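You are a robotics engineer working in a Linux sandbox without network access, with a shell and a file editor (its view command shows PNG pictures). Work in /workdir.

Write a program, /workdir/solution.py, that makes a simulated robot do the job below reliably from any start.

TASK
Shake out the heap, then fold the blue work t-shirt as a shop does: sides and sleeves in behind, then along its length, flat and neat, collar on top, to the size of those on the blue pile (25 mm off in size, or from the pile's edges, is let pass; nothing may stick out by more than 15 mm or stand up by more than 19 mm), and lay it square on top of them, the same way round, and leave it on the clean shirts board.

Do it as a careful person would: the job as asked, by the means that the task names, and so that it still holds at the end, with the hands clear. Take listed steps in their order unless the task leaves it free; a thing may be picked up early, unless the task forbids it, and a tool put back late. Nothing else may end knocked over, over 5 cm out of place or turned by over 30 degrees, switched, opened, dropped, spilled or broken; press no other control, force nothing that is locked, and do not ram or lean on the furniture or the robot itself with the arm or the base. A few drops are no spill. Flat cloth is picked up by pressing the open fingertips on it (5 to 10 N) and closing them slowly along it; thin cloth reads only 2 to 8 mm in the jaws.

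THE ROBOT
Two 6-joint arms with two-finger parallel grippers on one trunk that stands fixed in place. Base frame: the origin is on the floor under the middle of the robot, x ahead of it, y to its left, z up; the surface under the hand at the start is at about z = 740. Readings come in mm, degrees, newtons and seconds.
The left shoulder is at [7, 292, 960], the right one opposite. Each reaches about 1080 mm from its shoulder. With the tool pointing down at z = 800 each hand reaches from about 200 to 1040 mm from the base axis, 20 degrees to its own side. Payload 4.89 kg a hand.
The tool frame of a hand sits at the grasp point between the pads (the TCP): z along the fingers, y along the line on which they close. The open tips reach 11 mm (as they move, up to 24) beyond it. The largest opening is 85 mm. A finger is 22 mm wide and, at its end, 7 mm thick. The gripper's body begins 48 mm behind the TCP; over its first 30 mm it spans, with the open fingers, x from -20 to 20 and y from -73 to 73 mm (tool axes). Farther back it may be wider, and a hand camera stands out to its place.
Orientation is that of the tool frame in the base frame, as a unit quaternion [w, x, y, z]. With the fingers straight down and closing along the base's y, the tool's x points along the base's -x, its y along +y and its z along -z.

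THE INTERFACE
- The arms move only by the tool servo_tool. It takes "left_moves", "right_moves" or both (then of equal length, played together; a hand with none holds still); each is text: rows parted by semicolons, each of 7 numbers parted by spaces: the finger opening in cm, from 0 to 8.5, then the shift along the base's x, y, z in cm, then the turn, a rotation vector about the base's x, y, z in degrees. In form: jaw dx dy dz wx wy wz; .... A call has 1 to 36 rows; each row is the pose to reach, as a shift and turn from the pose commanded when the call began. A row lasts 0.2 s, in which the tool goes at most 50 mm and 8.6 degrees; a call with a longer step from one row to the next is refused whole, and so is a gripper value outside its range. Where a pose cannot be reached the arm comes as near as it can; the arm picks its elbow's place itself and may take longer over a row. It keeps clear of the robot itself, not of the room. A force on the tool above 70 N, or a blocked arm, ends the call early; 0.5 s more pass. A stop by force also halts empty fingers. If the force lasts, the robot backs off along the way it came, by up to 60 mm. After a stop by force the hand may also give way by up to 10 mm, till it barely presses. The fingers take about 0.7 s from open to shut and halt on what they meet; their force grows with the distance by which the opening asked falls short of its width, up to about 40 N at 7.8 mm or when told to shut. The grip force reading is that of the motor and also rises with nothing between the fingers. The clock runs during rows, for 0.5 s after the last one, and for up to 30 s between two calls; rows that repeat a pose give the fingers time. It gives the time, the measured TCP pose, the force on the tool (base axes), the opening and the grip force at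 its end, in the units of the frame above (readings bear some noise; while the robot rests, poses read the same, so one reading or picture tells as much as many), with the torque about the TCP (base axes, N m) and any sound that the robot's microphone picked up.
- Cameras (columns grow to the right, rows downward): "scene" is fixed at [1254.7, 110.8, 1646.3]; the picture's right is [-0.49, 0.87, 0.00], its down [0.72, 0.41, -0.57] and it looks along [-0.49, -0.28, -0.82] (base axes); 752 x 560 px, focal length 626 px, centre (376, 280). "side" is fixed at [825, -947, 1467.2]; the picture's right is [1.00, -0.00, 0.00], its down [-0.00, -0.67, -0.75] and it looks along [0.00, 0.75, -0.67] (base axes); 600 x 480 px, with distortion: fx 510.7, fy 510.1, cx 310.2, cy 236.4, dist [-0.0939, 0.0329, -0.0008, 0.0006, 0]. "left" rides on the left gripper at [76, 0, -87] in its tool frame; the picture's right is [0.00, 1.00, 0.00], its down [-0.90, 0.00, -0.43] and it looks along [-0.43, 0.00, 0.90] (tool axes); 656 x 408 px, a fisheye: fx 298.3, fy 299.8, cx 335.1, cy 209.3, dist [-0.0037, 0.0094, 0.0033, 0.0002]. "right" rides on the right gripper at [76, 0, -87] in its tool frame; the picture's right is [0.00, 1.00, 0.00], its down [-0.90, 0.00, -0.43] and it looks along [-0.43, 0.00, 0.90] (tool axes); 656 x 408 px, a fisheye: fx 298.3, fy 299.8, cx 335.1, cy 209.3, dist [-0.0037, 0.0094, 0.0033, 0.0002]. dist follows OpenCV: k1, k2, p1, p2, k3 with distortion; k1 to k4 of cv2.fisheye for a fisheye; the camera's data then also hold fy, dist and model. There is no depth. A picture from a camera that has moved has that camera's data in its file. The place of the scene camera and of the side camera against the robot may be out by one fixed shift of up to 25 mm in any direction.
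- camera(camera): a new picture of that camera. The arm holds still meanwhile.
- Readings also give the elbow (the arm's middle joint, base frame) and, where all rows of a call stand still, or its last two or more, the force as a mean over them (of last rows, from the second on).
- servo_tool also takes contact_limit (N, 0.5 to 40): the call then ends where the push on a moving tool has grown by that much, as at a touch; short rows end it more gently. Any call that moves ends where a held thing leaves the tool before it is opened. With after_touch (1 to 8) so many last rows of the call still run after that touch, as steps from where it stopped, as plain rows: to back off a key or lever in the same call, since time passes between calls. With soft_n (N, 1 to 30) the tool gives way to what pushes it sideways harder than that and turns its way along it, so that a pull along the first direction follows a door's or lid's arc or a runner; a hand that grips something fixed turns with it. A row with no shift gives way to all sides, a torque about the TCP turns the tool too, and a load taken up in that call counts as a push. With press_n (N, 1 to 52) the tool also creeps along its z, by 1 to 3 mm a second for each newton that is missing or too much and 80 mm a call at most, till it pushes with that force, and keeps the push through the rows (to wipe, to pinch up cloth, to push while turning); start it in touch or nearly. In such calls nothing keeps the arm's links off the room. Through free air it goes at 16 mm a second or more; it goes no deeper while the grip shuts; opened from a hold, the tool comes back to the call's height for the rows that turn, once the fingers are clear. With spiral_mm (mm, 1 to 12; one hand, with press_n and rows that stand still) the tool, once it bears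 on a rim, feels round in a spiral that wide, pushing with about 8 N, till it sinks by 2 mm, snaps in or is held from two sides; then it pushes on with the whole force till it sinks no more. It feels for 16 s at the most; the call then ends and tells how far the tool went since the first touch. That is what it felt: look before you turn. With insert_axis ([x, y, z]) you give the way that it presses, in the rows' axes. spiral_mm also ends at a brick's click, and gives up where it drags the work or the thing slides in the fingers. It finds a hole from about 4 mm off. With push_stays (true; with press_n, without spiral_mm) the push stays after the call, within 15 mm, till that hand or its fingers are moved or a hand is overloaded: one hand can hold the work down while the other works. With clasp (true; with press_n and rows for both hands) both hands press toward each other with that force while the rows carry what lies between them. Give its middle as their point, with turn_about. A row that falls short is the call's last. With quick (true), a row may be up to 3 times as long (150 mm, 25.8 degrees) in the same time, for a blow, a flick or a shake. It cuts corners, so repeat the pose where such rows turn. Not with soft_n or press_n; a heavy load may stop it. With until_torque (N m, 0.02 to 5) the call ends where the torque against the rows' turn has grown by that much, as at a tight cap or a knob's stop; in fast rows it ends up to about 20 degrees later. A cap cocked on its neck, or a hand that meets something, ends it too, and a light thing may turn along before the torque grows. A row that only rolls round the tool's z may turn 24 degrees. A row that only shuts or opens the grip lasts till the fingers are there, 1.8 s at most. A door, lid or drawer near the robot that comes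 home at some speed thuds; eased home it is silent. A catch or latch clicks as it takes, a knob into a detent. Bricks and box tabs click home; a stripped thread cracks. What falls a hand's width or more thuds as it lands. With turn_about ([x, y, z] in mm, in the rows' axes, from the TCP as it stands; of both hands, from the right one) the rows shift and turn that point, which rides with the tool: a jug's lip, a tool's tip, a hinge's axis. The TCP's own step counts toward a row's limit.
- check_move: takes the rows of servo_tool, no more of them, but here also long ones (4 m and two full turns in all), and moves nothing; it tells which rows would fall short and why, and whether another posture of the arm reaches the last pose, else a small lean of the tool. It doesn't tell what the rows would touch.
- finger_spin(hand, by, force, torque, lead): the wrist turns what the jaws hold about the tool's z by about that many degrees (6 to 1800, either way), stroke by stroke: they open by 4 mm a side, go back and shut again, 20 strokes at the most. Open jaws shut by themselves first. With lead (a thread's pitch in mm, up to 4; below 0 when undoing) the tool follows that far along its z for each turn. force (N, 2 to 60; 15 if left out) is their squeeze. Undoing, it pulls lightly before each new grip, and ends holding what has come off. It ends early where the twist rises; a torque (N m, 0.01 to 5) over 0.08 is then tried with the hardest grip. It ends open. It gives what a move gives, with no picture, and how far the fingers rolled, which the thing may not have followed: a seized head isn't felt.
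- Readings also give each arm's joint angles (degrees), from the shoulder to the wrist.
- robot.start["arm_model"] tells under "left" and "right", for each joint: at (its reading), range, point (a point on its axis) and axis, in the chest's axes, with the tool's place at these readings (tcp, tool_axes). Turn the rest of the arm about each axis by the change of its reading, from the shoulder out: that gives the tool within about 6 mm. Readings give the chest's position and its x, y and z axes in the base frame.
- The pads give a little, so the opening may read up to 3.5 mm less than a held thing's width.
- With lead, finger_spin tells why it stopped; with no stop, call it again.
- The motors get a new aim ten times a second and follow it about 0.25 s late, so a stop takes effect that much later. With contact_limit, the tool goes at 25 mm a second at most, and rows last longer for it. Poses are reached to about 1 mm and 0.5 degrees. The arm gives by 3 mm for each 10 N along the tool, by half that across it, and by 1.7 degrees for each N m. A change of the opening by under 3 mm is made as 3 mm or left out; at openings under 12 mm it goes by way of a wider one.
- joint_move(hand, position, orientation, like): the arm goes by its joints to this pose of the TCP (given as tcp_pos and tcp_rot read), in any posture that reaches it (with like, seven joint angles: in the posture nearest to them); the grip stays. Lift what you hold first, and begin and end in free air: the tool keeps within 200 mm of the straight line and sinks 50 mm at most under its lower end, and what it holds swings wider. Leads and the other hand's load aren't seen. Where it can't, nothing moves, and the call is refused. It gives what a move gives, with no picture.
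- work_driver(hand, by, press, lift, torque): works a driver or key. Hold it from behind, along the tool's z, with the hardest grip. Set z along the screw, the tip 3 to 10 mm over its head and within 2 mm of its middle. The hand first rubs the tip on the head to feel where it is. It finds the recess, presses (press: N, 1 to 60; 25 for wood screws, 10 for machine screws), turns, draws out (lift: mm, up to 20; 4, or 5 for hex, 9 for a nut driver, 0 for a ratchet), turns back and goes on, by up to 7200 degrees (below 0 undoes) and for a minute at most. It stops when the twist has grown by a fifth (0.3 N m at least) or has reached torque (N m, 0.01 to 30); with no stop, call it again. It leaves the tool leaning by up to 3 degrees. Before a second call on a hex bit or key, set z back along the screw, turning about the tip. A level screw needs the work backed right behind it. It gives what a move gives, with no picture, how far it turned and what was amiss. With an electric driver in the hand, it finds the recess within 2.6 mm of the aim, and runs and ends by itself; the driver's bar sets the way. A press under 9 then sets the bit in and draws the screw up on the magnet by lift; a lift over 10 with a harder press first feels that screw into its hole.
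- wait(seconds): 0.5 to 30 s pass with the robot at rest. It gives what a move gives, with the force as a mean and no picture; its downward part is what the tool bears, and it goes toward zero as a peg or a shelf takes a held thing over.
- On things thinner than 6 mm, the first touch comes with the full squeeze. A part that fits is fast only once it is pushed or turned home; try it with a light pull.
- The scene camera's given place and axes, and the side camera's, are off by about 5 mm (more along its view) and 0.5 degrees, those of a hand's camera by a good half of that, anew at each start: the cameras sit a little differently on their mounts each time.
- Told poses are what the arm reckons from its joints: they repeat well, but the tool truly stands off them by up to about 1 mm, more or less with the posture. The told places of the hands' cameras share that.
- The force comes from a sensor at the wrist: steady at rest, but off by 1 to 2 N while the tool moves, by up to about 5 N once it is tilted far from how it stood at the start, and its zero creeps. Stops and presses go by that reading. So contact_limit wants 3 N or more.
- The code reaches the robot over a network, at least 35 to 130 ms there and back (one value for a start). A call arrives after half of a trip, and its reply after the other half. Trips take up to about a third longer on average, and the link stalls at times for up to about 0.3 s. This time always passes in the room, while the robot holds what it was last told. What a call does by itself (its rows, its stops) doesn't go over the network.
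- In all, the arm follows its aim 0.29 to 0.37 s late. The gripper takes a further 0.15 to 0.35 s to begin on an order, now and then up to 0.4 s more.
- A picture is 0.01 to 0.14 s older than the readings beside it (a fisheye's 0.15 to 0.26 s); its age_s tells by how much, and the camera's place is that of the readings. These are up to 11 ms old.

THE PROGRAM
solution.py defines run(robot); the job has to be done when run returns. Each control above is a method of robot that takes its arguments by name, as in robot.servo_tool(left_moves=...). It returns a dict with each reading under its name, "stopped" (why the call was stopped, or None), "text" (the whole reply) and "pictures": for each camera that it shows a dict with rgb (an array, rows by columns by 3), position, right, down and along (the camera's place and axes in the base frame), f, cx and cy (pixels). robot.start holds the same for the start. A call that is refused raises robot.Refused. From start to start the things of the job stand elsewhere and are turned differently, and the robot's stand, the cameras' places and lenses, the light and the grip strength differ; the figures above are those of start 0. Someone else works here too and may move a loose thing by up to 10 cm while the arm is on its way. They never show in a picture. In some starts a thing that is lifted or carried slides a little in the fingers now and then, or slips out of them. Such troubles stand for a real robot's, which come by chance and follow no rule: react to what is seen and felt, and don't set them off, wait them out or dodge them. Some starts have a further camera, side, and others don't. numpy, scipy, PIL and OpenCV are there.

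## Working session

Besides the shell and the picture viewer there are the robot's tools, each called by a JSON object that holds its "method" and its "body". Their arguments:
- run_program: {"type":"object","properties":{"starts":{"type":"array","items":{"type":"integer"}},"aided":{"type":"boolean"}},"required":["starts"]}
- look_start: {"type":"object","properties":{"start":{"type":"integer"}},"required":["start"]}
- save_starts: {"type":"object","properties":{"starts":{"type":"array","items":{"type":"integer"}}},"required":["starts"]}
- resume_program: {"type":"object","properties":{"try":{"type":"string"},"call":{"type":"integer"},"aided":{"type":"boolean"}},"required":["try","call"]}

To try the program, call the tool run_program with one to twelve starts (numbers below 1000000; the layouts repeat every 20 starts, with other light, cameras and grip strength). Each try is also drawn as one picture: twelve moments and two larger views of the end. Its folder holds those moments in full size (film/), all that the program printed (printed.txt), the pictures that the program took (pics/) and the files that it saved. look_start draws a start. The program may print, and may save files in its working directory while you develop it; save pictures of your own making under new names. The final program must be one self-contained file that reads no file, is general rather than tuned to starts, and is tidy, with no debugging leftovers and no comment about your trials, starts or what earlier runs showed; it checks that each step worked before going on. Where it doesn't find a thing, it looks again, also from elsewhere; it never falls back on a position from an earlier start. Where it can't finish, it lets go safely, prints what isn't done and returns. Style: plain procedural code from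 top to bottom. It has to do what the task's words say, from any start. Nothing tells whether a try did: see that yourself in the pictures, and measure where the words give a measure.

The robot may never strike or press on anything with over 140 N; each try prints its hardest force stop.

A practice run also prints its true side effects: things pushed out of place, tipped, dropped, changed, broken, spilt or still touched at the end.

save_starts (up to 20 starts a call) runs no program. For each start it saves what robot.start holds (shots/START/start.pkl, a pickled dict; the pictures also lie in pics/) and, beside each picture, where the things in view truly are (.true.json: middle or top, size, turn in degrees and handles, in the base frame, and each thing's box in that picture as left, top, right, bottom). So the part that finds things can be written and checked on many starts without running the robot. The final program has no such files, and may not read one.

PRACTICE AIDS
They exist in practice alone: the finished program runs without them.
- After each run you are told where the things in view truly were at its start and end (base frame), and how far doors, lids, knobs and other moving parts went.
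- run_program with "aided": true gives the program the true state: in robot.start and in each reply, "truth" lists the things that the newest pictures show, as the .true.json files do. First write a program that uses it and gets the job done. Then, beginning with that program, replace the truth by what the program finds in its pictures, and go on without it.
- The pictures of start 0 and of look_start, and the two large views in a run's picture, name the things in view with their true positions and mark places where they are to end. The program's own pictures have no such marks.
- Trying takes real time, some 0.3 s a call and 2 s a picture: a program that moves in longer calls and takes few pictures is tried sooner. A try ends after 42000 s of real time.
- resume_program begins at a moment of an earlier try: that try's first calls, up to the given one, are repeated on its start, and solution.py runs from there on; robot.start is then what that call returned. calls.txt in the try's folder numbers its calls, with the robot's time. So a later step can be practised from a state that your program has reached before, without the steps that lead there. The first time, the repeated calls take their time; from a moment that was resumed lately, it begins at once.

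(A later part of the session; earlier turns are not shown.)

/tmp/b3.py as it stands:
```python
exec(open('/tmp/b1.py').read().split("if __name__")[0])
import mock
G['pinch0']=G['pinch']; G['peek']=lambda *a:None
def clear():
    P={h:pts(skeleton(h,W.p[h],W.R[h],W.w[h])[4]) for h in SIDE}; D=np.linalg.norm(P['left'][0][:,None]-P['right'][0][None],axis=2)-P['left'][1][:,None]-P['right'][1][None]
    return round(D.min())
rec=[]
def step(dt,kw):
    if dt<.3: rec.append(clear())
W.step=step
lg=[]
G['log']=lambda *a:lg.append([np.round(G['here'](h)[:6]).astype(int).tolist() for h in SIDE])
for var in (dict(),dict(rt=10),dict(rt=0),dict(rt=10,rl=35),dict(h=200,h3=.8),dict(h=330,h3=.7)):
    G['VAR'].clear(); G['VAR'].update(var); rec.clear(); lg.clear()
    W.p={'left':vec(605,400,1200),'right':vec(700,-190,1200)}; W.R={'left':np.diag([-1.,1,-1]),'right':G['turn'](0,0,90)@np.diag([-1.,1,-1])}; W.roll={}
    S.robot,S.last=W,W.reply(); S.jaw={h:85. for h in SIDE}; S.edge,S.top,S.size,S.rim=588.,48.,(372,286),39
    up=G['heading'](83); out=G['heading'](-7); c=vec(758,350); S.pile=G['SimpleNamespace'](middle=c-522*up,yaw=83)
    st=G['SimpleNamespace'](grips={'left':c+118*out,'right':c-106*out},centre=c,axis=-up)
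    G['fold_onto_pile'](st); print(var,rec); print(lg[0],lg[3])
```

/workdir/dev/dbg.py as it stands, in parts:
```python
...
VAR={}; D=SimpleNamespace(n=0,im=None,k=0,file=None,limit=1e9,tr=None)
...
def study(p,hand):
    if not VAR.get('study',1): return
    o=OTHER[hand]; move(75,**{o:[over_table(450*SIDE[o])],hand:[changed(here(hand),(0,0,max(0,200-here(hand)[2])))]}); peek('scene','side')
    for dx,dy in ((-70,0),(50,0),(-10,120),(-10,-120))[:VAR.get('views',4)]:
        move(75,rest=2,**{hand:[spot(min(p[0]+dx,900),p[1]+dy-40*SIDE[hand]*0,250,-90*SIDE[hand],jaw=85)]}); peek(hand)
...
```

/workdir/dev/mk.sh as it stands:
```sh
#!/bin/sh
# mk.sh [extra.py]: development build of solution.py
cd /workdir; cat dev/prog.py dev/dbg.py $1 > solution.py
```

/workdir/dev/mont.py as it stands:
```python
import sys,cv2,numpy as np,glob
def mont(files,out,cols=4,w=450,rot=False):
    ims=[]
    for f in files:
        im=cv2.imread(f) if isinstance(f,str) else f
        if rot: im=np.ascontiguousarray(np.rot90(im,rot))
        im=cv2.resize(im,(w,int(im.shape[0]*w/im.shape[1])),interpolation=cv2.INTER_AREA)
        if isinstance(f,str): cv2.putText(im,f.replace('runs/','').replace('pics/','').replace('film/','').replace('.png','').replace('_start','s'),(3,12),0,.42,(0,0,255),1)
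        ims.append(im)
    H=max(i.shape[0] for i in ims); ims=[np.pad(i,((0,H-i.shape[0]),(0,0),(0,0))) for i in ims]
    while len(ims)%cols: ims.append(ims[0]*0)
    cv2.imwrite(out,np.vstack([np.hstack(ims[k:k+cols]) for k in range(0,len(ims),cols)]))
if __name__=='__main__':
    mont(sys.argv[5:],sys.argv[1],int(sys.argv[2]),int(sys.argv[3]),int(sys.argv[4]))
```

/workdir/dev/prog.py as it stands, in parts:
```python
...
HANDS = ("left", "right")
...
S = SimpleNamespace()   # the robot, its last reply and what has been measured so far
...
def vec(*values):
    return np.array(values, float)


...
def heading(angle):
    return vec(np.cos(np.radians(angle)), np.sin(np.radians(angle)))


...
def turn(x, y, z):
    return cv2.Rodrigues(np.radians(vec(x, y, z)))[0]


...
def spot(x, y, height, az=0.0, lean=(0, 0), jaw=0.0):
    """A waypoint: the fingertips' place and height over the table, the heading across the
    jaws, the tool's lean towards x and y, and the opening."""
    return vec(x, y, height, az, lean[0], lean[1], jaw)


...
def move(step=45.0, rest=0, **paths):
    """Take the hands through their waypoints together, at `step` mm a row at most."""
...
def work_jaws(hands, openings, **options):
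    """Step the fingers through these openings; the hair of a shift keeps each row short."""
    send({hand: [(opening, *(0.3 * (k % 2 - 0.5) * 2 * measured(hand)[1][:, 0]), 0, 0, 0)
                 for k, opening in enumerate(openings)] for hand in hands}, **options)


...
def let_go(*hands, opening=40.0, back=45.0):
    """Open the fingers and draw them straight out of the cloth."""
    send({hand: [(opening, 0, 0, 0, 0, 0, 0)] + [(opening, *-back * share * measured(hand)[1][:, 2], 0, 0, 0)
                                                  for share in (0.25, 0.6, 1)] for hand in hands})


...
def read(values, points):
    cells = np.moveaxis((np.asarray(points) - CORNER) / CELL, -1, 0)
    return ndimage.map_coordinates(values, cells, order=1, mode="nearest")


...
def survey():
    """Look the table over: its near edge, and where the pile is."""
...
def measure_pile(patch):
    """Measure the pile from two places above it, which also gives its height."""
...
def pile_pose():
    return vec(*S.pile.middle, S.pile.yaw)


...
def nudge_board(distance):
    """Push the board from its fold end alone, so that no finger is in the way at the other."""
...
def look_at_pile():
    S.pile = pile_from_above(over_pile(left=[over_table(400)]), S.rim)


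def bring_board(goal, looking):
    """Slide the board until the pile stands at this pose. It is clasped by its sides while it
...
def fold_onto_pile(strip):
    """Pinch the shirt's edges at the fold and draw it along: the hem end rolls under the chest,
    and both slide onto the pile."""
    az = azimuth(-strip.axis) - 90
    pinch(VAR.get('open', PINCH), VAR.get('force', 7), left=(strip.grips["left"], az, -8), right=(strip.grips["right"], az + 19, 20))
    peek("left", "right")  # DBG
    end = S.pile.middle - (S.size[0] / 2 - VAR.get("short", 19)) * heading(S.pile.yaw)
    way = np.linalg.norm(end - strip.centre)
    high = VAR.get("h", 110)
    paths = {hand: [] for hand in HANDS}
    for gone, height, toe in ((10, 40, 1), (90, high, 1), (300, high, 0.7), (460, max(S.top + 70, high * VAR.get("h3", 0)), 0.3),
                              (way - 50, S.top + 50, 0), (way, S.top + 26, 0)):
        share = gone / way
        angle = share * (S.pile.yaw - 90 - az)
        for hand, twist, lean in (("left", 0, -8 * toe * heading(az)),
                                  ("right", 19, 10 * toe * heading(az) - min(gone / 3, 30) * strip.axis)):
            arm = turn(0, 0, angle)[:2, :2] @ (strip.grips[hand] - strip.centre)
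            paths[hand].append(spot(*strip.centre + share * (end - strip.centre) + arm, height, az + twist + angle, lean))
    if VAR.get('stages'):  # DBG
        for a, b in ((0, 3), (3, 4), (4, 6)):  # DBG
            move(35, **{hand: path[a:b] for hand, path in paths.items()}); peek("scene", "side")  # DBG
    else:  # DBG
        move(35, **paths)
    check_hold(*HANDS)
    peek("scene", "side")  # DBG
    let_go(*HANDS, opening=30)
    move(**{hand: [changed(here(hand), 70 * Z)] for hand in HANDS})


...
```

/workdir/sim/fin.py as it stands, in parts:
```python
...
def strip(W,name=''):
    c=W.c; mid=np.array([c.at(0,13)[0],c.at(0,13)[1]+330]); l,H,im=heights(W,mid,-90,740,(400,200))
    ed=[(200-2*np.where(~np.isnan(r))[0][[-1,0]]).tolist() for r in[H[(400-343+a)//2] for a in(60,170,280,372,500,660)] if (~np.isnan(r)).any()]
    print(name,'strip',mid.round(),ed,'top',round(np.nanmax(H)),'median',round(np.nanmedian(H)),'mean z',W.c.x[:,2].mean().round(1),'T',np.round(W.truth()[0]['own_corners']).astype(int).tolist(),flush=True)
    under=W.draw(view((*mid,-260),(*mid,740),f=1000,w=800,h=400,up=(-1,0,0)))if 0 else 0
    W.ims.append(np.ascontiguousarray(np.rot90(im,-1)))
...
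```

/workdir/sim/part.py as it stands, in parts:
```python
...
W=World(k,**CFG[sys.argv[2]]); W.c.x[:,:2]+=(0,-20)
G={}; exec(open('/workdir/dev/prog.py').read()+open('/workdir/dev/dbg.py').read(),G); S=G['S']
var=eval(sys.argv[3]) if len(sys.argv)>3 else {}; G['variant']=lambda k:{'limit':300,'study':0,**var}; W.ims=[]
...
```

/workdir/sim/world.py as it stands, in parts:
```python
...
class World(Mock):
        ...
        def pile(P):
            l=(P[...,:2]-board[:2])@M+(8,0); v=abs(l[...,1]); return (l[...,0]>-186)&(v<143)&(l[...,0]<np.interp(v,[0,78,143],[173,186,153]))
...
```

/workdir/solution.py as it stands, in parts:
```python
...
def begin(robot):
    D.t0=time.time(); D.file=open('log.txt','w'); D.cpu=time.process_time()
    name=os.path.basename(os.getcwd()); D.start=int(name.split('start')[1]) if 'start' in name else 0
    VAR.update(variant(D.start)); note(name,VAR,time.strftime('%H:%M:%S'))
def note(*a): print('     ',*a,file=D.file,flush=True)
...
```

View /workdir/v/m.png

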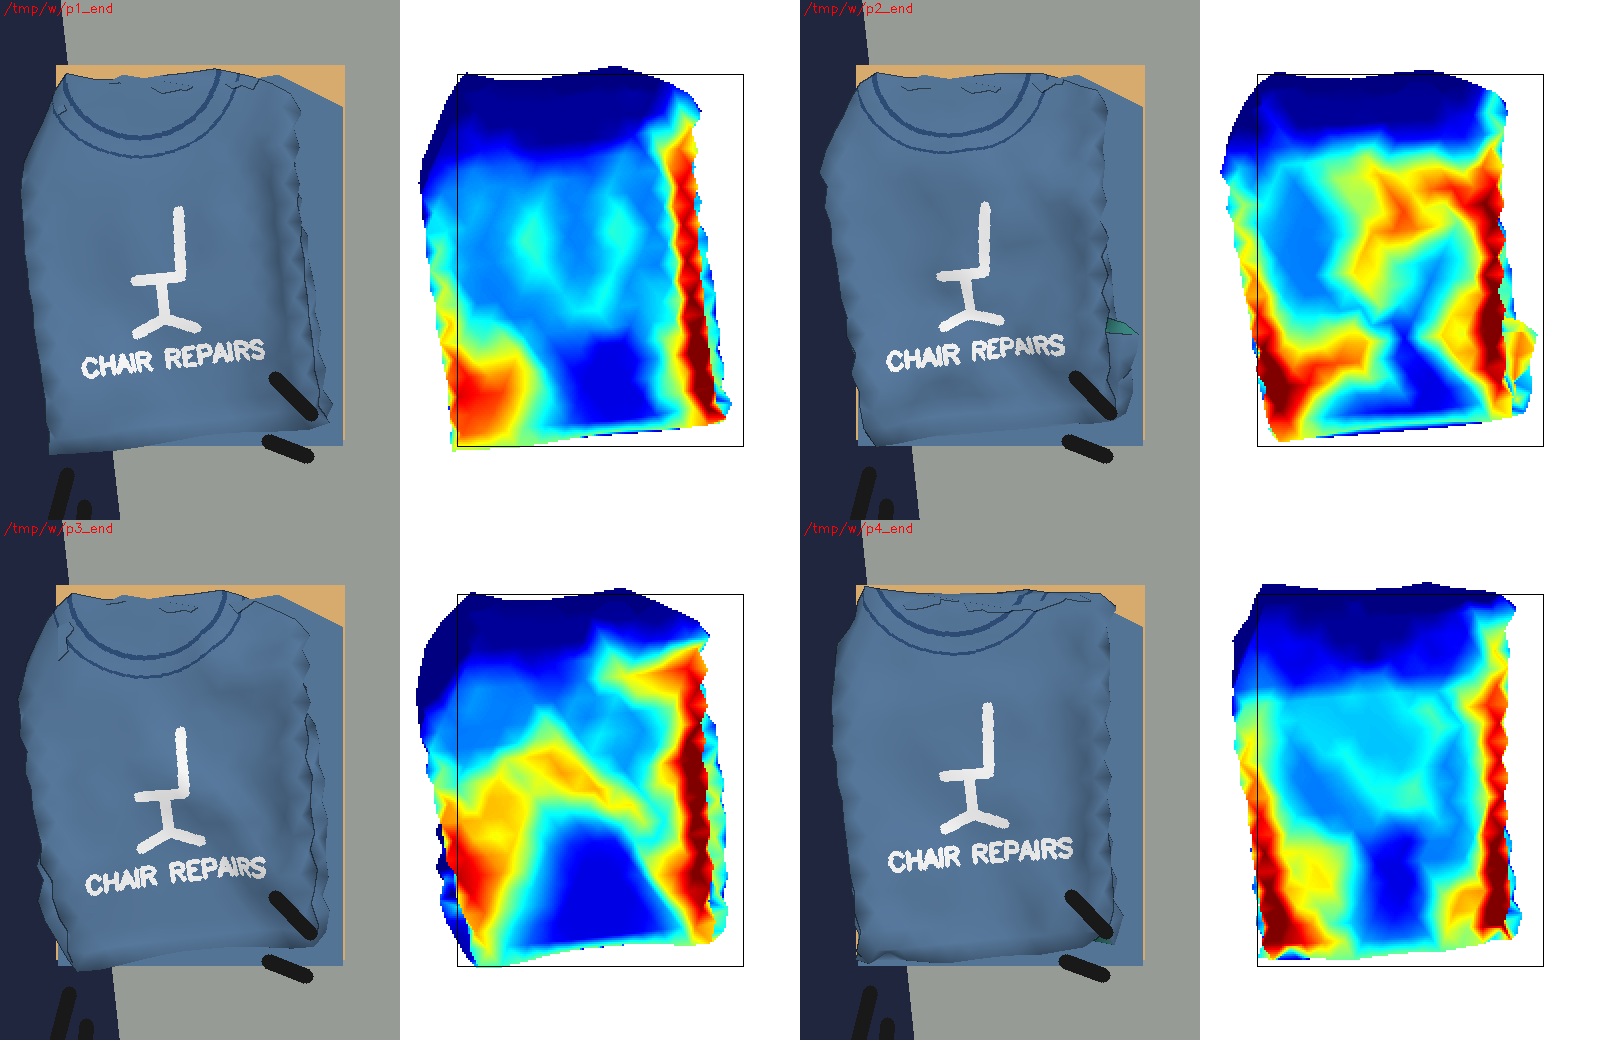

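```bash
cd /workdir; python3 - <<'E'
s=open('dev/prog.py').read()
def cut(a,b,new):
    global s
    i=s.index(a); j=s.index(b,i) if b else len(s); s=s[:i]+new+s[j:]
cut("    for gone, height, toe in ((10","    if VAR.get('stages')",'''    for gone, height, toe, dodge in ((10, 40, 1, 3), (90, high, 1, 22), (300, high, 0.7, 12),
                                     (460, max(S.top + 70, high * VAR.get("h3", 0)), 0.3, 0),
                                     (way - 50, S.top + 50, 0, VAR.get("rl", -10)), (way, S.top + 26, 0, VAR.get("rl", -10))):
        share = gone / way
        angle = share * (S.pile.yaw - 90 - az + VAR.get("steer", 0))
        for hand, twist, lean in (("left", 0, -8 * toe * heading(az)),
                                  ("right", 19, 10 * toe * heading(az) - dodge * strip.axis)):
            arm = turn(0, 0, angle)[:2, :2] @ (strip.grips[hand] - strip.centre)
            paths[hand].append(spot(*strip.centre + share * (end - strip.centre) + arm, height, az + twist + angle, lean))
''')
open('dev/prog.py','w').write(s)
E
sed -i 's/for var in .*/for var in (dict(),dict(rl=-25),dict(h=200,h3=.8)):/' /tmp/b3.py; python3 /tmp/b3.py
(TAG=p1 python3 sim/part.py 0 a "dict(stages=1)" > /tmp/p1.log 2>&1 &  TAG=p2 python3 sim/part.py 0 a "dict(rl=-28)" > /tmp/p2.log 2>&1; wait; TAG=p3 python3 sim/part.py 0 a "dict(steer=-4)" > /tmp/p3.log 2>&1 &  TAG=p4 python3 sim/part.py 0 e "dict()" > /tmp/p4.log 2>&1; wait); cat /tmp/p[1234].log | grep -v clasp;  python3 dev/mont.py v/m.png 2 800 0 /tmp/w/p[1234]_end.png
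```

```text
WARN call 1 of 13 rows {('right', 'arms1-4'): (21, 9)} {'left': [878.0, 335.0, 768.0], 'right': [644.0, 361.0, 769.0]}
WARN call 4 of 25 rows {('right', 'arms3-4'): (2, 19), ('right', 'arms4-4'): (19, 24)} {'left': [781.0, -337.0, 833.0], 'right': [569.0, -317.0, 838.0]}
WARN call 5 of 4 rows {('right', 'arms4-4'): (16, 3)} {'left': [761.0, -317.0, 868.0], 'right': [570.0, -309.0, 882.0]}
WARN call 6 of 2 rows {('right', 'arms4-4'): (16, 1)} {'left': [761.0, -317.0, 938.0], 'right': [570.0, -309.0, 952.0]}
{} [422, 358, 297, 241, 184, 128, 86, 68, 65, 21, 29, 33, 35, 34, 35, 34, 35, 34, 35, 34, 35, 35, 35, 34, 34, 34, 31, 34, 37, 67, 77, 90, 94, 89, 85, 80, 76, 72, 63, 49, 36, 23, 11, 6, 3, 2, 3, 5, 8, 15, 19, 19, 17, 16, 16, 16, 16]
[[875, 336, 4, -7, -8, 1], [653, 363, 7, 12, 21, 5]] [[791, -348, 74, -7, 27, -28], [569, -321, 74, 12, -1, -10]]
WARN call 7 of 13 rows {('right', 'arms1-4'): (21, 9)} {'left': [878.0, 335.0, 768.0], 'right': [644.0, 361.0, 769.0]}
WARN call 10 of 25 rows {('right', 'arms3-4'): (-38, 22)} {'left': [781.0, -337.0, 833.0], 'right': [570.0, -311.0, 836.0]}
WARN call 11 of 4 rows {('right', 'arms3-4'): (-18, 0), ('right', 'arms4-3'): (-38, 3)} {'left': [761.0, -317.0, 868.0], 'right': [572.0, -292.0, 877.0]}
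WARN call 12 of 2 rows {('right', 'arms4-3'): (-38, 0)} {'left': [761.0, -317.0, 938.0], 'right': [572.0, -292.0, 947.0]}
{'rl': -25} [422, 358, 297, 241, 184, 128, 86, 68, 65, 21, 29, 33, 35, 34, 35, 34, 35, 34, 35, 34, 35, 35, 35, 34, 34, 34, 31, 34, 37, 67, 77, 90, 94, 89, 85, 80, 76, 72, 63, 49, 36, 23, 11, -1, -13, -22, -30, -35, -38, -28, -18, -18, -22, -29, -38, -38, -38]
[[875, 336, 4, -7, -8, 1], [653, 363, 7, 12, 21, 5]] [[791, -348, 74, -7, 27, -28], [569, -321, 74, 12, -3, -25]]
WARN call 13 of 13 rows {('right', 'arms1-4'): (21, 9)} {'left': [878.0, 335.0, 768.0], 'right': [644.0, 361.0, 769.0]}
WARN call 16 of 27 rows {('right', 'arms3-4'): (2, 21), ('right', 'arms4-4'): (19, 26)} {'left': [781.0, -337.0, 833.0], 'right': [569.0, -317.0, 838.0]}
WARN call 17 of 4 rows {('right', 'arms4-4'): (16, 3)} {'left': [761.0, -317.0, 868.0], 'right': [570.0, -309.0, 882.0]}
WARN call 18 of 2 rows {('right', 'arms4-4'): (16, 1)} {'left': [761.0, -317.0, 938.0], 'right': [570.0, -309.0, 952.0]}
{'h': 200, 'h3': 0.8} [422, 358, 297, 241, 184, 128, 86, 68, 65, 21, 29, 33, 35, 34, 35, 34, 35, 34, 35, 34, 35, 35, 35, 34, 34, 34, 31, 34, 32, 45, 63, 64, 67, 72, 81, 89, 85, 78, 68, 60, 49, 38, 28, 18, 9, 5, 3, 2, 4, 5, 8, 15, 19, 19, 17, 16, 16, 16, 16]
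[[875, 336, 4, -7, -8, 1], [653, 363, 7, 12, 21, 5]] [[791, -348, 74, -7, 27, -28], [569, -321, 74, 12, -1, -10]]
strip top 763.0 [[677, 56, 741], [765, 41, 741], [705, 565, 741], [840, 568, 744]]
WARN call 41 of 12 rows {('right', 'arms1-4'): (20, 8)} {'left': [880.0, 328.0, 768.0], 'right': [645.0, 352.0, 769.0]}
WARN call 44 of 13 rows {('right', 'arms1-4'): (27, 0)} {'left': [845.0, 30.0, 874.0], 'right': [615.0, 51.0, 873.0]}
WARN call 45 of 5 rows {('right', 'arms3-4'): (12, 4)} {'left': [822.0, -126.0, 890.0], 'right': [599.0, -103.0, 890.0]}
WARN call 46 of 8 rows {('right', 'arms3-4'): (4, 1), ('right', 'arms4-3'): (17, 6), ('right', 'arms4-4'): (23, 7)} {'left': [788.0, -342.0, 840.0], 'right': [575.0, -324.0, 846.0]}
WARN call 47 of 4 rows {('right', 'arms4-4'): (23, 3)} {'left': [766.0, -320.0, 873.0], 'right': [576.0, -316.0, 890.0]}
WARN call 48 of 2 rows {('right', 'arms4-4'): (23, 1)} {'left': [766.0, -320.0, 943.0], 'right': [576.0, -316.0, 960.0]}
p1 {'stages': 1} 55s along -176.0 194.0 across -132.0 166.0 [[164, -114], [160, -108], [154, -114], [152, -122], [150, -130]] top 47 median 12 mean z 797.2
t 101 board [ 946. -379.   14.]
strip top 763.0 [[677, 56, 741], [765, 41, 741], [705, 565, 741], [840, 568, 744]]
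WARN call 41 of 12 rows {('right', 'arms1-4'): (20, 8)} {'left': [880.0, 328.0, 768.0], 'right': [645.0, 352.0, 769.0]}
WARN call 44 of 26 rows {('right', 'arms1-4'): (27, 0), ('right', 'arms3-4'): (-40, 23), ('right', 'arms4-4'): (-26, 25)} {'left': [788.0, -342.0, 840.0], 'right': [576.0, -317.0, 843.0]}
WARN call 45 of 4 rows {('right', 'arms4-4'): (-48, 3)} {'left': [766.0, -320.0, 873.0], 'right': [579.0, -296.0, 883.0]}
WARN call 46 of 2 rows {('right', 'arms4-4'): (-48, 0)} {'left': [766.0, -320.0, 943.0], 'right': [579.0, -296.0, 953.0]}
p2 {'rl': -28} 61s along -170.0 193.0 across -128.0 164.0 [[156, -122], [150, -116], [148, -118], [148, -126], [144, -126]] top 48 median 12 mean z 797.7
WARN call 48 of 8 rows {('right', 'arms4-4'): (5, 0)} {'left': [664.0, 72.0, 832.0], 'right': [613.0, -376.0, 832.0]}
t 100 board [ 946. -379.   14.]
strip top 763.0 [[677, 56, 741], [765, 41, 741], [705, 565, 741], [840, 568, 744]]
WARN call 41 of 12 rows {('right', 'arms1-4'): (20, 8)} {'left': [880.0, 328.0, 768.0], 'right': [645.0, 352.0, 769.0]}
WARN call 44 of 26 rows {('right', 'arms1-4'): (27, 0), ('right', 'arms3-4'): (-3, 19), ('right', 'arms4-4'): (8, 24)} {'left': [786.0, -350.0, 839.0], 'right': [577.0, -316.0, 846.0]}
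WARN call 45 of 4 rows {('right', 'arms4-4'): (13, 0), ('right', 'arms3-4'): (13, 3)} {'left': [764.0, -326.0, 871.0], 'right': [577.0, -309.0, 890.0]}
WARN call 46 of 2 rows {('right', 'arms3-4'): (13, 0)} {'left': [764.0, -326.0, 941.0], 'right': [577.0, -309.0, 960.0]}
p3 {'steer': -4} 60s along -172.0 194.0 across -133.0 150.0 [[138, -132], [146, -124], [146, -122], [148, -124], [146, -128]] top 47 median 12 mean z 797.6
t 100 board [ 946. -379.   14.]
strip top 763.0 [[681, 56, 741], [771, 45, 741], [735, 559, 741], [842, 575, 750]]
WARN call 41 of 12 rows {('right', 'arms1-4'): (22, 8)} {'left': [880.0, 329.0, 768.0], 'right': [649.0, 353.0, 769.0]}
WARN call 44 of 26 rows {('right', 'arms3-4'): (3, 19), ('right', 'arms4-3'): (14, 24), ('right', 'arms4-4'): (20, 25)} {'left': [788.0, -339.0, 840.0], 'right': [581.0, -322.0, 846.0]}
WARN call 45 of 4 rows {('right', 'arms4-4'): (19, 1)} {'left': [767.0, -317.0, 873.0], 'right': [582.0, -314.0, 890.0]}
WARN call 46 of 2 rows {('right', 'arms4-4'): (19, 0)} {'left': [767.0, -317.0, 943.0], 'right': [582.0, -314.0, 960.0]}
p4 {} 164s along -177.0 199.0 across -124.0 165.0 [[156, -122], [150, -122], [150, -120], [146, -116], [138, -120]] top 44 median 14 mean z 796.9
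t 100 board [ 945. -379.   14.]
```

View /workdir/v/m.png

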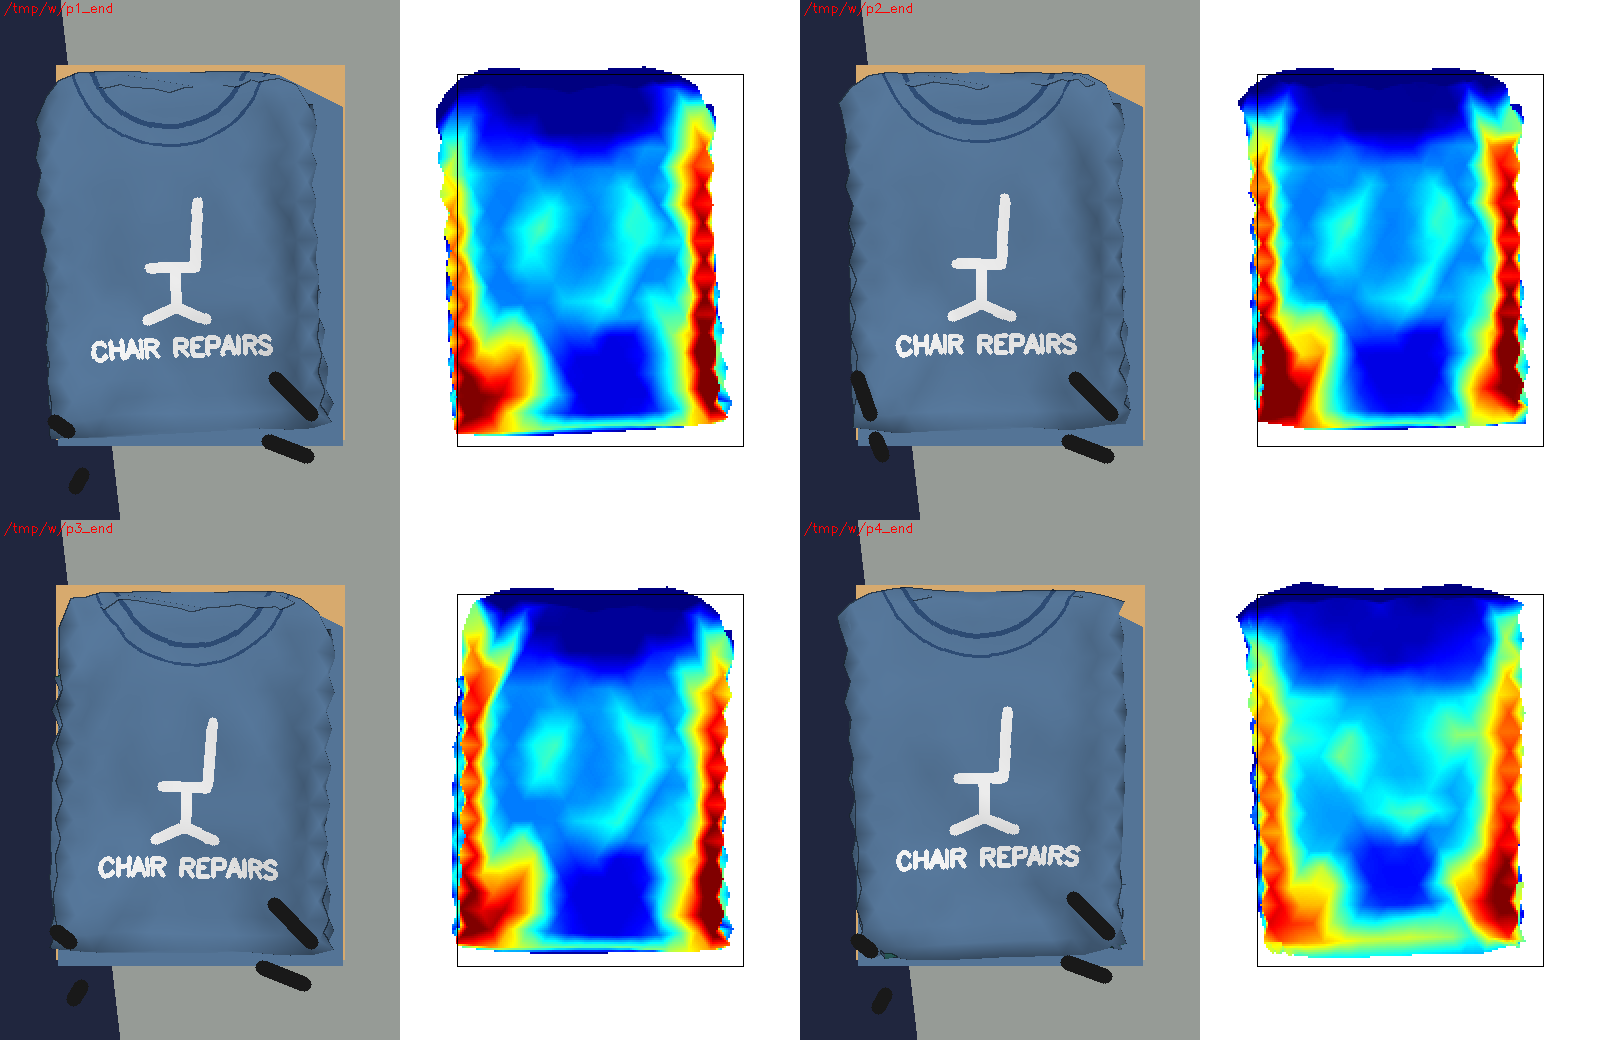

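```bash
cd /workdir; python3 - <<'E'
s=open('dev/prog.py').read()
def rep(a,b,n=1):
    global s
    assert s.count(a)==n,(s.count(a),a); s=s.replace(a,b)
rep("(300, high, 0.7, 12)","(300, high, 0.7, 15)"); rep("0.3, 0),","0.3, 15),"); rep('VAR.get("rl", -10)','14',2); rep('VAR.get("steer", 0)','VAR.get("steer", -3)'); rep('VAR.get("short", 19)','VAR.get("short", 12)')
open('dev/prog.py','w').write(s)
E
sed -i 's/for var in .*/for var in (dict(),dict(steer=-6),dict(h=200,h3=.8)):/' /tmp/b3.py; python3 /tmp/b3.py
cat > dev/x8.py <<'E'
def work(robot):
    S.robot, S.last = robot, robot.start
    S.jaw = {hand: 85.0 for hand in HANDS}
    begin(robot)
    measure_pile(survey())
    move(70,left=[spot(800,70,up,-25,jaw=85) for up in (220,130,45)]); work_jaws(['left'],[0]*4)
    move(90,left=[spot(780,120,230,-25),spot(780,560,230,-25),spot(780,560,130,-25)]); let_go('left',opening=85,back=100)
    look_at_pile(); home = pile_pose()
    goal=vec(S.edge+104+VAR['d'][0],-192+VAR['d'][1],83+VAR['d'][2])
    bring_board(goal,True); nudge_board(24)
    if D.start%3==0: study(S.pile.middle,'right')
    bring_board(home,False); look_at_pile(); note('home',home.round(),pile_pose().round())
def variant(k): return dict(limit=150,d=[(0,0,0),(10,-12,3),(-15,10,-3),(10,10,0)][k%4])
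E
sh dev/mk.sh dev/x8.py; python3 -c "
import ast;ast.parse(open('/workdir/solution.py').read())"
```

```text
WARN call 1 of 13 rows {('right', 'arms1-4'): (21, 9)} {'left': [878.0, 335.0, 768.0], 'right': [644.0, 361.0, 769.0]}
{} [422, 358, 297, 241, 184, 128, 86, 68, 65, 21, 29, 33, 35, 34, 35, 34, 35, 34, 35, 34, 35, 35, 35, 34, 34, 34, 31, 34, 36, 67, 77, 90, 94, 91, 88, 85, 82, 79, 77, 72, 65, 59, 55, 53, 54, 56, 60, 63, 64, 61, 62, 64, 64, 68, 69, 66, 66, 66]
[[875, 336, 4, -7, -8, 1], [653, 363, 7, 12, 21, 5]] [[789, -361, 74, -10, 29, -31], [569, -322, 74, 9, 2, 14]]
WARN call 7 of 13 rows {('right', 'arms1-4'): (21, 9)} {'left': [878.0, 335.0, 768.0], 'right': [644.0, 361.0, 769.0]}
{'steer': -6} [422, 358, 297, 241, 184, 128, 86, 68, 65, 21, 29, 33, 35, 34, 35, 34, 35, 34, 35, 34, 35, 35, 35, 34, 34, 34, 31, 33, 36, 66, 77, 89, 94, 90, 87, 83, 80, 77, 74, 68, 60, 54, 50, 47, 48, 49, 52, 55, 54, 51, 51, 52, 52, 57, 64, 61, 61, 61]
[[875, 336, 4, -7, -8, 1], [653, 363, 7, 12, 21, 5]] [[788, -367, 74, -13, 30, -33], [570, -317, 74, 6, 2, 14]]
WARN call 13 of 13 rows {('right', 'arms1-4'): (21, 9)} {'left': [878.0, 335.0, 768.0], 'right': [644.0, 361.0, 769.0]}
{'h': 200, 'h3': 0.8} [422, 358, 297, 241, 184, 128, 86, 68, 65, 21, 29, 33, 35, 34, 35, 34, 35, 34, 35, 34, 35, 35, 35, 34, 34, 34, 31, 34, 31, 45, 62, 64, 67, 72, 80, 89, 88, 85, 77, 71, 63, 59, 56, 54, 52, 52, 53, 56, 60, 63, 64, 61, 62, 64, 64, 68, 69, 66, 66, 66]
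[[875, 336, 4, -7, -8, 1], [653, 363, 7, 12, 21, 5]] [[789, -361, 74, -10, 29, -31], [569, -322, 74, 9, 2, 14]]
```

{"method": "run_program", "body": {"starts": [200,201,203,207,208,209,212,213,214,215,216,218], "aided": true}}

```text
start 200: the program ran to its end; ended at 92 s after 43 calls; force stops 0; side effects: none; picture: runs/012_start200/film.png
truly, at the start (base frame, mm): clean shirts board top [945.0, -379.0, 781.0], turned -76.0 degrees; blue work t-shirt middle [823.0, 37.0, 784.0], its own corners (two of the hem, then the upper outer ends) [[917.0, 45.0, 743.0], [813.0, 19.0, 742.0], [904.0, 162.0, 752.0], [892.0, -22.0, 741.0]], the middle of its top edge [714.0, 69.0, 744.0], 12% lying open
truly, at the end (base frame, mm): clean shirts board top [952.0, -363.0, 781.0], turned -70.0 degrees; blue work t-shirt middle [803.0, 477.0, 768.0], its own corners (two of the hem, then the upper outer ends) [[896.0, 616.0, 742.0], [838.0, 561.0, 744.0], [899.0, 380.0, 756.0], [890.0, 275.0, 742.0]], the middle of its top edge [668.0, 328.0, 753.0], 22% lying open; folded work t-shirt middle [943.0, -362.0, 778.0], turned -69.0 degrees; folded work t-shirt middle [957.0, -369.0, 758.0], turned -71.0 degrees; clean shirts board middle [952.0, -363.0, 744.0], turned -70.0 degrees

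start 201: the program ran to its end; ended at 131 s after 66 calls; force stops 0; side effects: none; picture: runs/012_start201/film.png
truly, at the start (base frame, mm): clean shirts board top [890.0, -368.0, 781.0], turned -105.0 degrees; blue work t-shirt middle [807.0, 83.0, 784.0], its own corners (two of the hem, then the upper outer ends) [[713.0, 75.0, 743.0], [817.0, 101.0, 742.0], [726.0, -42.0, 752.0], [738.0, 142.0, 741.0]], the middle of its top edge [916.0, 51.0, 744.0], 12% lying open; folded work t-shirt middle [883.0, -362.0, 778.0], turned -103.0 degrees; folded work t-shirt middle [895.0, -368.0, 758.0], turned -106.0 degrees; clean shirts board middle [890.0, -368.0, 744.0], turned -105.0 degrees
truly, at the end (base frame, mm): clean shirts board top [881.0, -368.0, 781.0], turned -103.0 degrees; blue work t-shirt middle [777.0, 550.0, 773.0], its own corners (two of the hem, then the upper outer ends) [[666.0, 582.0, 747.0], [747.0, 588.0, 745.0], [637.0, 441.0, 741.0], [720.0, 452.0, 741.0]], the middle of its top edge [885.0, 432.0, 743.0], 18% lying open; folded work t-shirt middle [873.0, -364.0, 778.0], turned -101.0 degrees; folded work t-shirt middle [887.0, -373.0, 758.0], turned -104.0 degrees; clean shirts board middle [881.0, -368.0, 744.0], turned -103.0 degrees

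start 203: the program ran to its end; ended at 93 s after 43 calls; force stops 0; side effects: none; picture: runs/012_start203/film.png
truly, at the start (base frame, mm): clean shirts board top [909.0, -339.0, 781.0], turned -74.0 degrees; blue work t-shirt middle [823.0, 37.0, 784.0], its own corners (two of the hem, then the upper outer ends) [[917.0, 45.0, 743.0], [813.0, 19.0, 742.0], [904.0, 162.0, 752.0], [892.0, -22.0, 741.0]], the middle of its top edge [714.0, 69.0, 744.0], 12% lying open
truly, at the end (base frame, mm): clean shirts board top [906.0, -340.0, 781.0], turned -73.0 degrees; blue work t-shirt middle [804.0, 501.0, 770.0], its own corners (two of the hem, then the upper outer ends) [[885.0, 620.0, 748.0], [840.0, 545.0, 745.0], [787.0, 594.0, 741.0], [915.0, 293.0, 741.0]], the middle of its top edge [708.0, 355.0, 743.0], 22% lying open; folded work t-shirt middle [897.0, -339.0, 778.0], turned -72.0 degrees; folded work t-shirt middle [912.0, -342.0, 758.0], turned -75.0 degrees; clean shirts board middle [906.0, -340.0, 744.0], turned -73.0 degrees

start 207: the program ran to its end; ended at 134 s after 66 calls; force stops 0; side effects: none; picture: runs/012_start207/film.png
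truly, at the start (base frame, mm): clean shirts board top [941.0, -344.0, 781.0], turned -99.0 degrees; blue work t-shirt middle [807.0, 83.0, 784.0], its own corners (two of the hem, then the upper outer ends) [[713.0, 75.0, 743.0], [817.0, 101.0, 742.0], [726.0, -42.0, 752.0], [738.0, 142.0, 741.0]], the middle of its top edge [916.0, 51.0, 744.0], 12% lying open; folded work t-shirt middle [934.0, -338.0, 778.0], turned -97.0 degrees
truly, at the end (base frame, mm): clean shirts board top [934.0, -343.0, 781.0], turned -97.0 degrees; blue work t-shirt middle [778.0, 551.0, 771.0], its own corners (two of the hem, then the upper outer ends) [[654.0, 604.0, 742.0], [761.0, 577.0, 745.0], [640.0, 449.0, 744.0], [720.0, 450.0, 741.0]], the middle of its top edge [892.0, 435.0, 742.0], 18% lying open; folded work t-shirt middle [926.0, -338.0, 778.0], turned -96.0 degrees; folded work t-shirt middle [941.0, -352.0, 758.0], turned -99.0 degrees; clean shirts board middle [934.0, -343.0, 744.0], turned -97.0 degrees

start 208: the program ran to its end; ended at 93 s after 43 calls; force stops 0; side effects: none; picture: runs/012_start208/film.png
truly, at the start (base frame, mm): clean shirts board top [859.0, -427.0, 781.0], turned -80.0 degrees; blue work t-shirt middle [807.0, 83.0, 784.0], its own corners (two of the hem, then the upper outer ends) [[713.0, 75.0, 743.0], [817.0, 101.0, 742.0], [726.0, -42.0, 752.0], [738.0, 142.0, 741.0]], the middle of its top edge [916.0, 51.0, 744.0], 12% lying open; folded work t-shirt middle [850.0, -424.0, 778.0], turned -79.0 degrees; folded work t-shirt middle [866.0, -422.0, 758.0], turned -81.0 degrees; clean shirts board middle [859.0, -427.0, 744.0], turned -80.0 degrees
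truly, at the end (base frame, mm): clean shirts board top [865.0, -426.0, 781.0], turned -80.0 degrees; blue work t-shirt middle [773.0, 557.0, 772.0], its own corners (two of the hem, then the upper outer ends) [[663.0, 592.0, 745.0], [751.0, 587.0, 745.0], [631.0, 481.0, 743.0], [717.0, 459.0, 741.0]], the middle of its top edge [883.0, 441.0, 742.0], 18% lying open; folded work t-shirt middle [856.0, -424.0, 778.0], turned -79.0 degrees; folded work t-shirt middle [872.0, -421.0, 758.0], turned -81.0 degrees; clean shirts board middle [865.0, -426.0, 744.0], turned -80.0 degrees

start 209: the program ran to its end; ended at 125 s after 55 calls; force stops 0; side effects: none; picture: runs/012_start209/film.png
truly, at the start (base frame, mm): clean shirts board top [919.0, -438.0, 781.0], turned -102.0 degrees; blue work t-shirt middle [807.0, 83.0, 784.0], its own corners (two of the hem, then the upper outer ends) [[713.0, 75.0, 743.0], [817.0, 101.0, 742.0], [726.0, -42.0, 752.0], [738.0, 142.0, 741.0]], the middle of its top edge [916.0, 51.0, 744.0], 12% lying open
truly, at the end (base frame, mm): clean shirts board top [912.0, -423.0, 781.0], turned -97.0 degrees; blue work t-shirt middle [778.0, 548.0, 771.0], its own corners (two of the hem, then the upper outer ends) [[673.0, 584.0, 745.0], [764.0, 583.0, 745.0], [638.0, 435.0, 743.0], [717.0, 450.0, 742.0]], the middle of its top edge [888.0, 434.0, 743.0], 18% lying open; folded work t-shirt middle [904.0, -419.0, 778.0], turned -96.0 degrees; folded work t-shirt middle [919.0, -433.0, 758.0], turned -98.0 degrees; clean shirts board middle [912.0, -423.0, 744.0], turned -97.0 degrees

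start 212: the program ran to its end; ended at 120 s after 55 calls; force stops 0; side effects: none; picture: runs/012_start212/film.png
truly, at the start (base frame, mm): clean shirts board top [923.0, -447.0, 781.0], turned -81.0 degrees; blue work t-shirt middle [823.0, 37.0, 784.0], its own corners (two of the hem, then the upper outer ends) [[917.0, 45.0, 743.0], [813.0, 19.0, 742.0], [904.0, 162.0, 752.0], [892.0, -22.0, 741.0]], the middle of its top edge [714.0, 69.0, 744.0], 12% lying open
truly, at the end (base frame, mm): clean shirts board top [919.0, -437.0, 781.0], turned -79.0 degrees; blue work t-shirt middle [798.0, 482.0, 766.0], its own corners (two of the hem, then the upper outer ends) [[892.0, 626.0, 745.0], [830.0, 562.0, 741.0], [898.0, 386.0, 756.0], [892.0, 284.0, 741.0]], the middle of its top edge [665.0, 337.0, 753.0], 23% lying open; folded work t-shirt middle [910.0, -436.0, 778.0], turned -77.0 degrees; folded work t-shirt middle [926.0, -435.0, 758.0], turned -80.0 degrees; clean shirts board middle [919.0, -437.0, 744.0], turned -79.0 degrees

start 213: the program ran to its end; ended at 133 s after 66 calls; force stops 0; side effects: none; picture: runs/012_start213/film.png
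truly, at the start (base frame, mm): clean shirts board top [887.0, -447.0, 781.0], turned -99.0 degrees; blue work t-shirt middle [823.0, 37.0, 784.0], its own corners (two of the hem, then the upper outer ends) [[917.0, 45.0, 743.0], [813.0, 19.0, 742.0], [904.0, 162.0, 752.0], [892.0, -22.0, 741.0]], the middle of its top edge [714.0, 69.0, 744.0], 12% lying open
truly, at the end (base frame, mm): clean shirts board top [884.0, -439.0, 781.0], turned -97.0 degrees; blue work t-shirt middle [805.0, 501.0, 767.0], its own corners (two of the hem, then the upper outer ends) [[894.0, 613.0, 747.0], [833.0, 544.0, 755.0], [827.0, 562.0, 743.0], [917.0, 294.0, 741.0]], the middle of its top edge [698.0, 330.0, 748.0], 23% lying open; folded work t-shirt middle [875.0, -436.0, 778.0], turned -95.0 degrees; folded work t-shirt middle [891.0, -451.0, 758.0], turned -97.0 degrees; clean shirts board middle [884.0, -439.0, 744.0], turned -97.0 degrees

start 214: the program ran to its end; ended at 122 s after 55 calls; force stops 0; side effects: none; picture: runs/012_start214/film.png
truly, at the start (base frame, mm): clean shirts board top [877.0, -425.0, 781.0], turned -105.0 degrees; blue work t-shirt middle [823.0, 37.0, 784.0], its own corners (two of the hem, then the upper outer ends) [[917.0, 45.0, 743.0], [813.0, 19.0, 742.0], [904.0, 162.0, 752.0], [892.0, -22.0, 741.0]], the middle of its top edge [714.0, 69.0, 744.0], 12% lying open; folded work t-shirt middle [870.0, -419.0, 778.0], turned -103.0 degrees; folded work t-shirt middle [883.0, -426.0, 758.0], turned -106.0 degrees; clean shirts board middle [877.0, -425.0, 744.0], turned -105.0 degrees
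truly, at the end (base frame, mm): clean shirts board top [876.0, -426.0, 781.0], turned -104.0 degrees; blue work t-shirt middle [803.0, 481.0, 769.0], its own corners (two of the hem, then the upper outer ends) [[894.0, 622.0, 744.0], [826.0, 548.0, 743.0], [899.0, 382.0, 756.0], [893.0, 280.0, 741.0]], the middle of its top edge [672.0, 330.0, 755.0], 23% lying open; folded work t-shirt middle [869.0, -420.0, 778.0], turned -102.0 degrees; folded work t-shirt middle [882.0, -427.0, 758.0], turned -105.0 degrees; clean shirts board middle [876.0, -426.0, 744.0], turned -104.0 degrees

start 215: the program ran to its end; ended at 95 s after 43 calls; force stops 0; side effects: none; picture: runs/012_start215/film.png
truly, at the start (base frame, mm): clean shirts board top [860.0, -347.0, 781.0], turned -81.0 degrees; blue work t-shirt middle [807.0, 83.0, 784.0], its own corners (two of the hem, then the upper outer ends) [[713.0, 75.0, 743.0], [817.0, 101.0, 742.0], [726.0, -42.0, 752.0], [738.0, 142.0, 741.0]], the middle of its top edge [916.0, 51.0, 744.0], 12% lying open; folded work t-shirt middle [851.0, -344.0, 778.0], turned -80.0 degrees; folded work t-shirt middle [867.0, -341.0, 758.0], turned -82.0 degrees; clean shirts board middle [860.0, -347.0, 744.0], turned -81.0 degrees
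truly, at the end (base frame, mm): clean shirts board top [852.0, -348.0, 781.0], turned -80.0 degrees; blue work t-shirt middle [774.0, 551.0, 772.0], its own corners (two of the hem, then the upper outer ends) [[655.0, 593.0, 742.0], [751.0, 584.0, 745.0], [633.0, 471.0, 745.0], [719.0, 456.0, 741.0]], the middle of its top edge [883.0, 436.0, 742.0], 17% lying open; folded work t-shirt middle [843.0, -346.0, 778.0], turned -79.0 degrees; folded work t-shirt middle [859.0, -343.0, 758.0], turned -81.0 degrees; clean shirts board middle [852.0, -348.0, 744.0], turned -80.0 degrees

start 216: the program ran to its end; ended at 104 s after 54 calls; force stops 0; side effects: none; picture: runs/012_start216/film.png
truly, at the start (base frame, mm): clean shirts board top [865.0, -338.0, 781.0], turned -101.0 degrees; blue work t-shirt middle [823.0, 37.0, 784.0], its own corners (two of the hem, then the upper outer ends) [[917.0, 45.0, 743.0], [813.0, 19.0, 742.0], [904.0, 162.0, 752.0], [892.0, -22.0, 741.0]], the middle of its top edge [714.0, 69.0, 744.0], 12% lying open; folded work t-shirt middle [858.0, -332.0, 778.0], turned -100.0 degrees; folded work t-shirt middle [872.0, -343.0, 758.0], turned -102.0 degrees; clean shirts board middle [865.0, -338.0, 744.0], turned -101.0 degrees
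truly, at the end (base frame, mm): clean shirts board top [860.0, -335.0, 781.0], turned -101.0 degrees; blue work t-shirt middle [806.0, 501.0, 769.0], its own corners (two of the hem, then the upper outer ends) [[895.0, 617.0, 747.0], [841.0, 553.0, 750.0], [804.0, 577.0, 741.0], [913.0, 294.0, 741.0]], the middle of its top edge [700.0, 351.0, 751.0], 22% lying open; folded work t-shirt middle [853.0, -330.0, 778.0], turned -99.0 degrees; folded work t-shirt middle [867.0, -341.0, 758.0], turned -102.0 degrees; clean shirts board middle [860.0, -335.0, 744.0], turned -101.0 degrees

start 218: the program ran to its end; ended at 108 s after 50 calls; force stops 0; side effects: none; picture: runs/012_start218/film.png
truly, at the start (base frame, mm): clean shirts board top [908.0, -352.0, 781.0], turned -92.0 degrees; blue work t-shirt middle [807.0, 83.0, 784.0], its own corners (two of the hem, then the upper outer ends) [[713.0, 75.0, 743.0], [817.0, 101.0, 742.0], [726.0, -42.0, 752.0], [738.0, 142.0, 741.0]], the middle of its top edge [916.0, 51.0, 744.0], 12% lying open
truly, at the end (base frame, mm): clean shirts board top [907.0, -347.0, 781.0], turned -91.0 degrees; blue work t-shirt middle [772.0, 553.0, 772.0], its own corners (two of the hem, then the upper outer ends) [[669.0, 588.0, 745.0], [751.0, 583.0, 744.0], [632.0, 457.0, 743.0], [716.0, 454.0, 741.0]], the middle of its top edge [884.0, 433.0, 743.0], 18% lying open; folded work t-shirt middle [899.0, -343.0, 778.0], turned -90.0 degrees; folded work t-shirt middle [916.0, -350.0, 758.0], turned -92.0 degrees; clean shirts board middle [907.0, -347.0, 744.0], turned -91.0 degrees
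```

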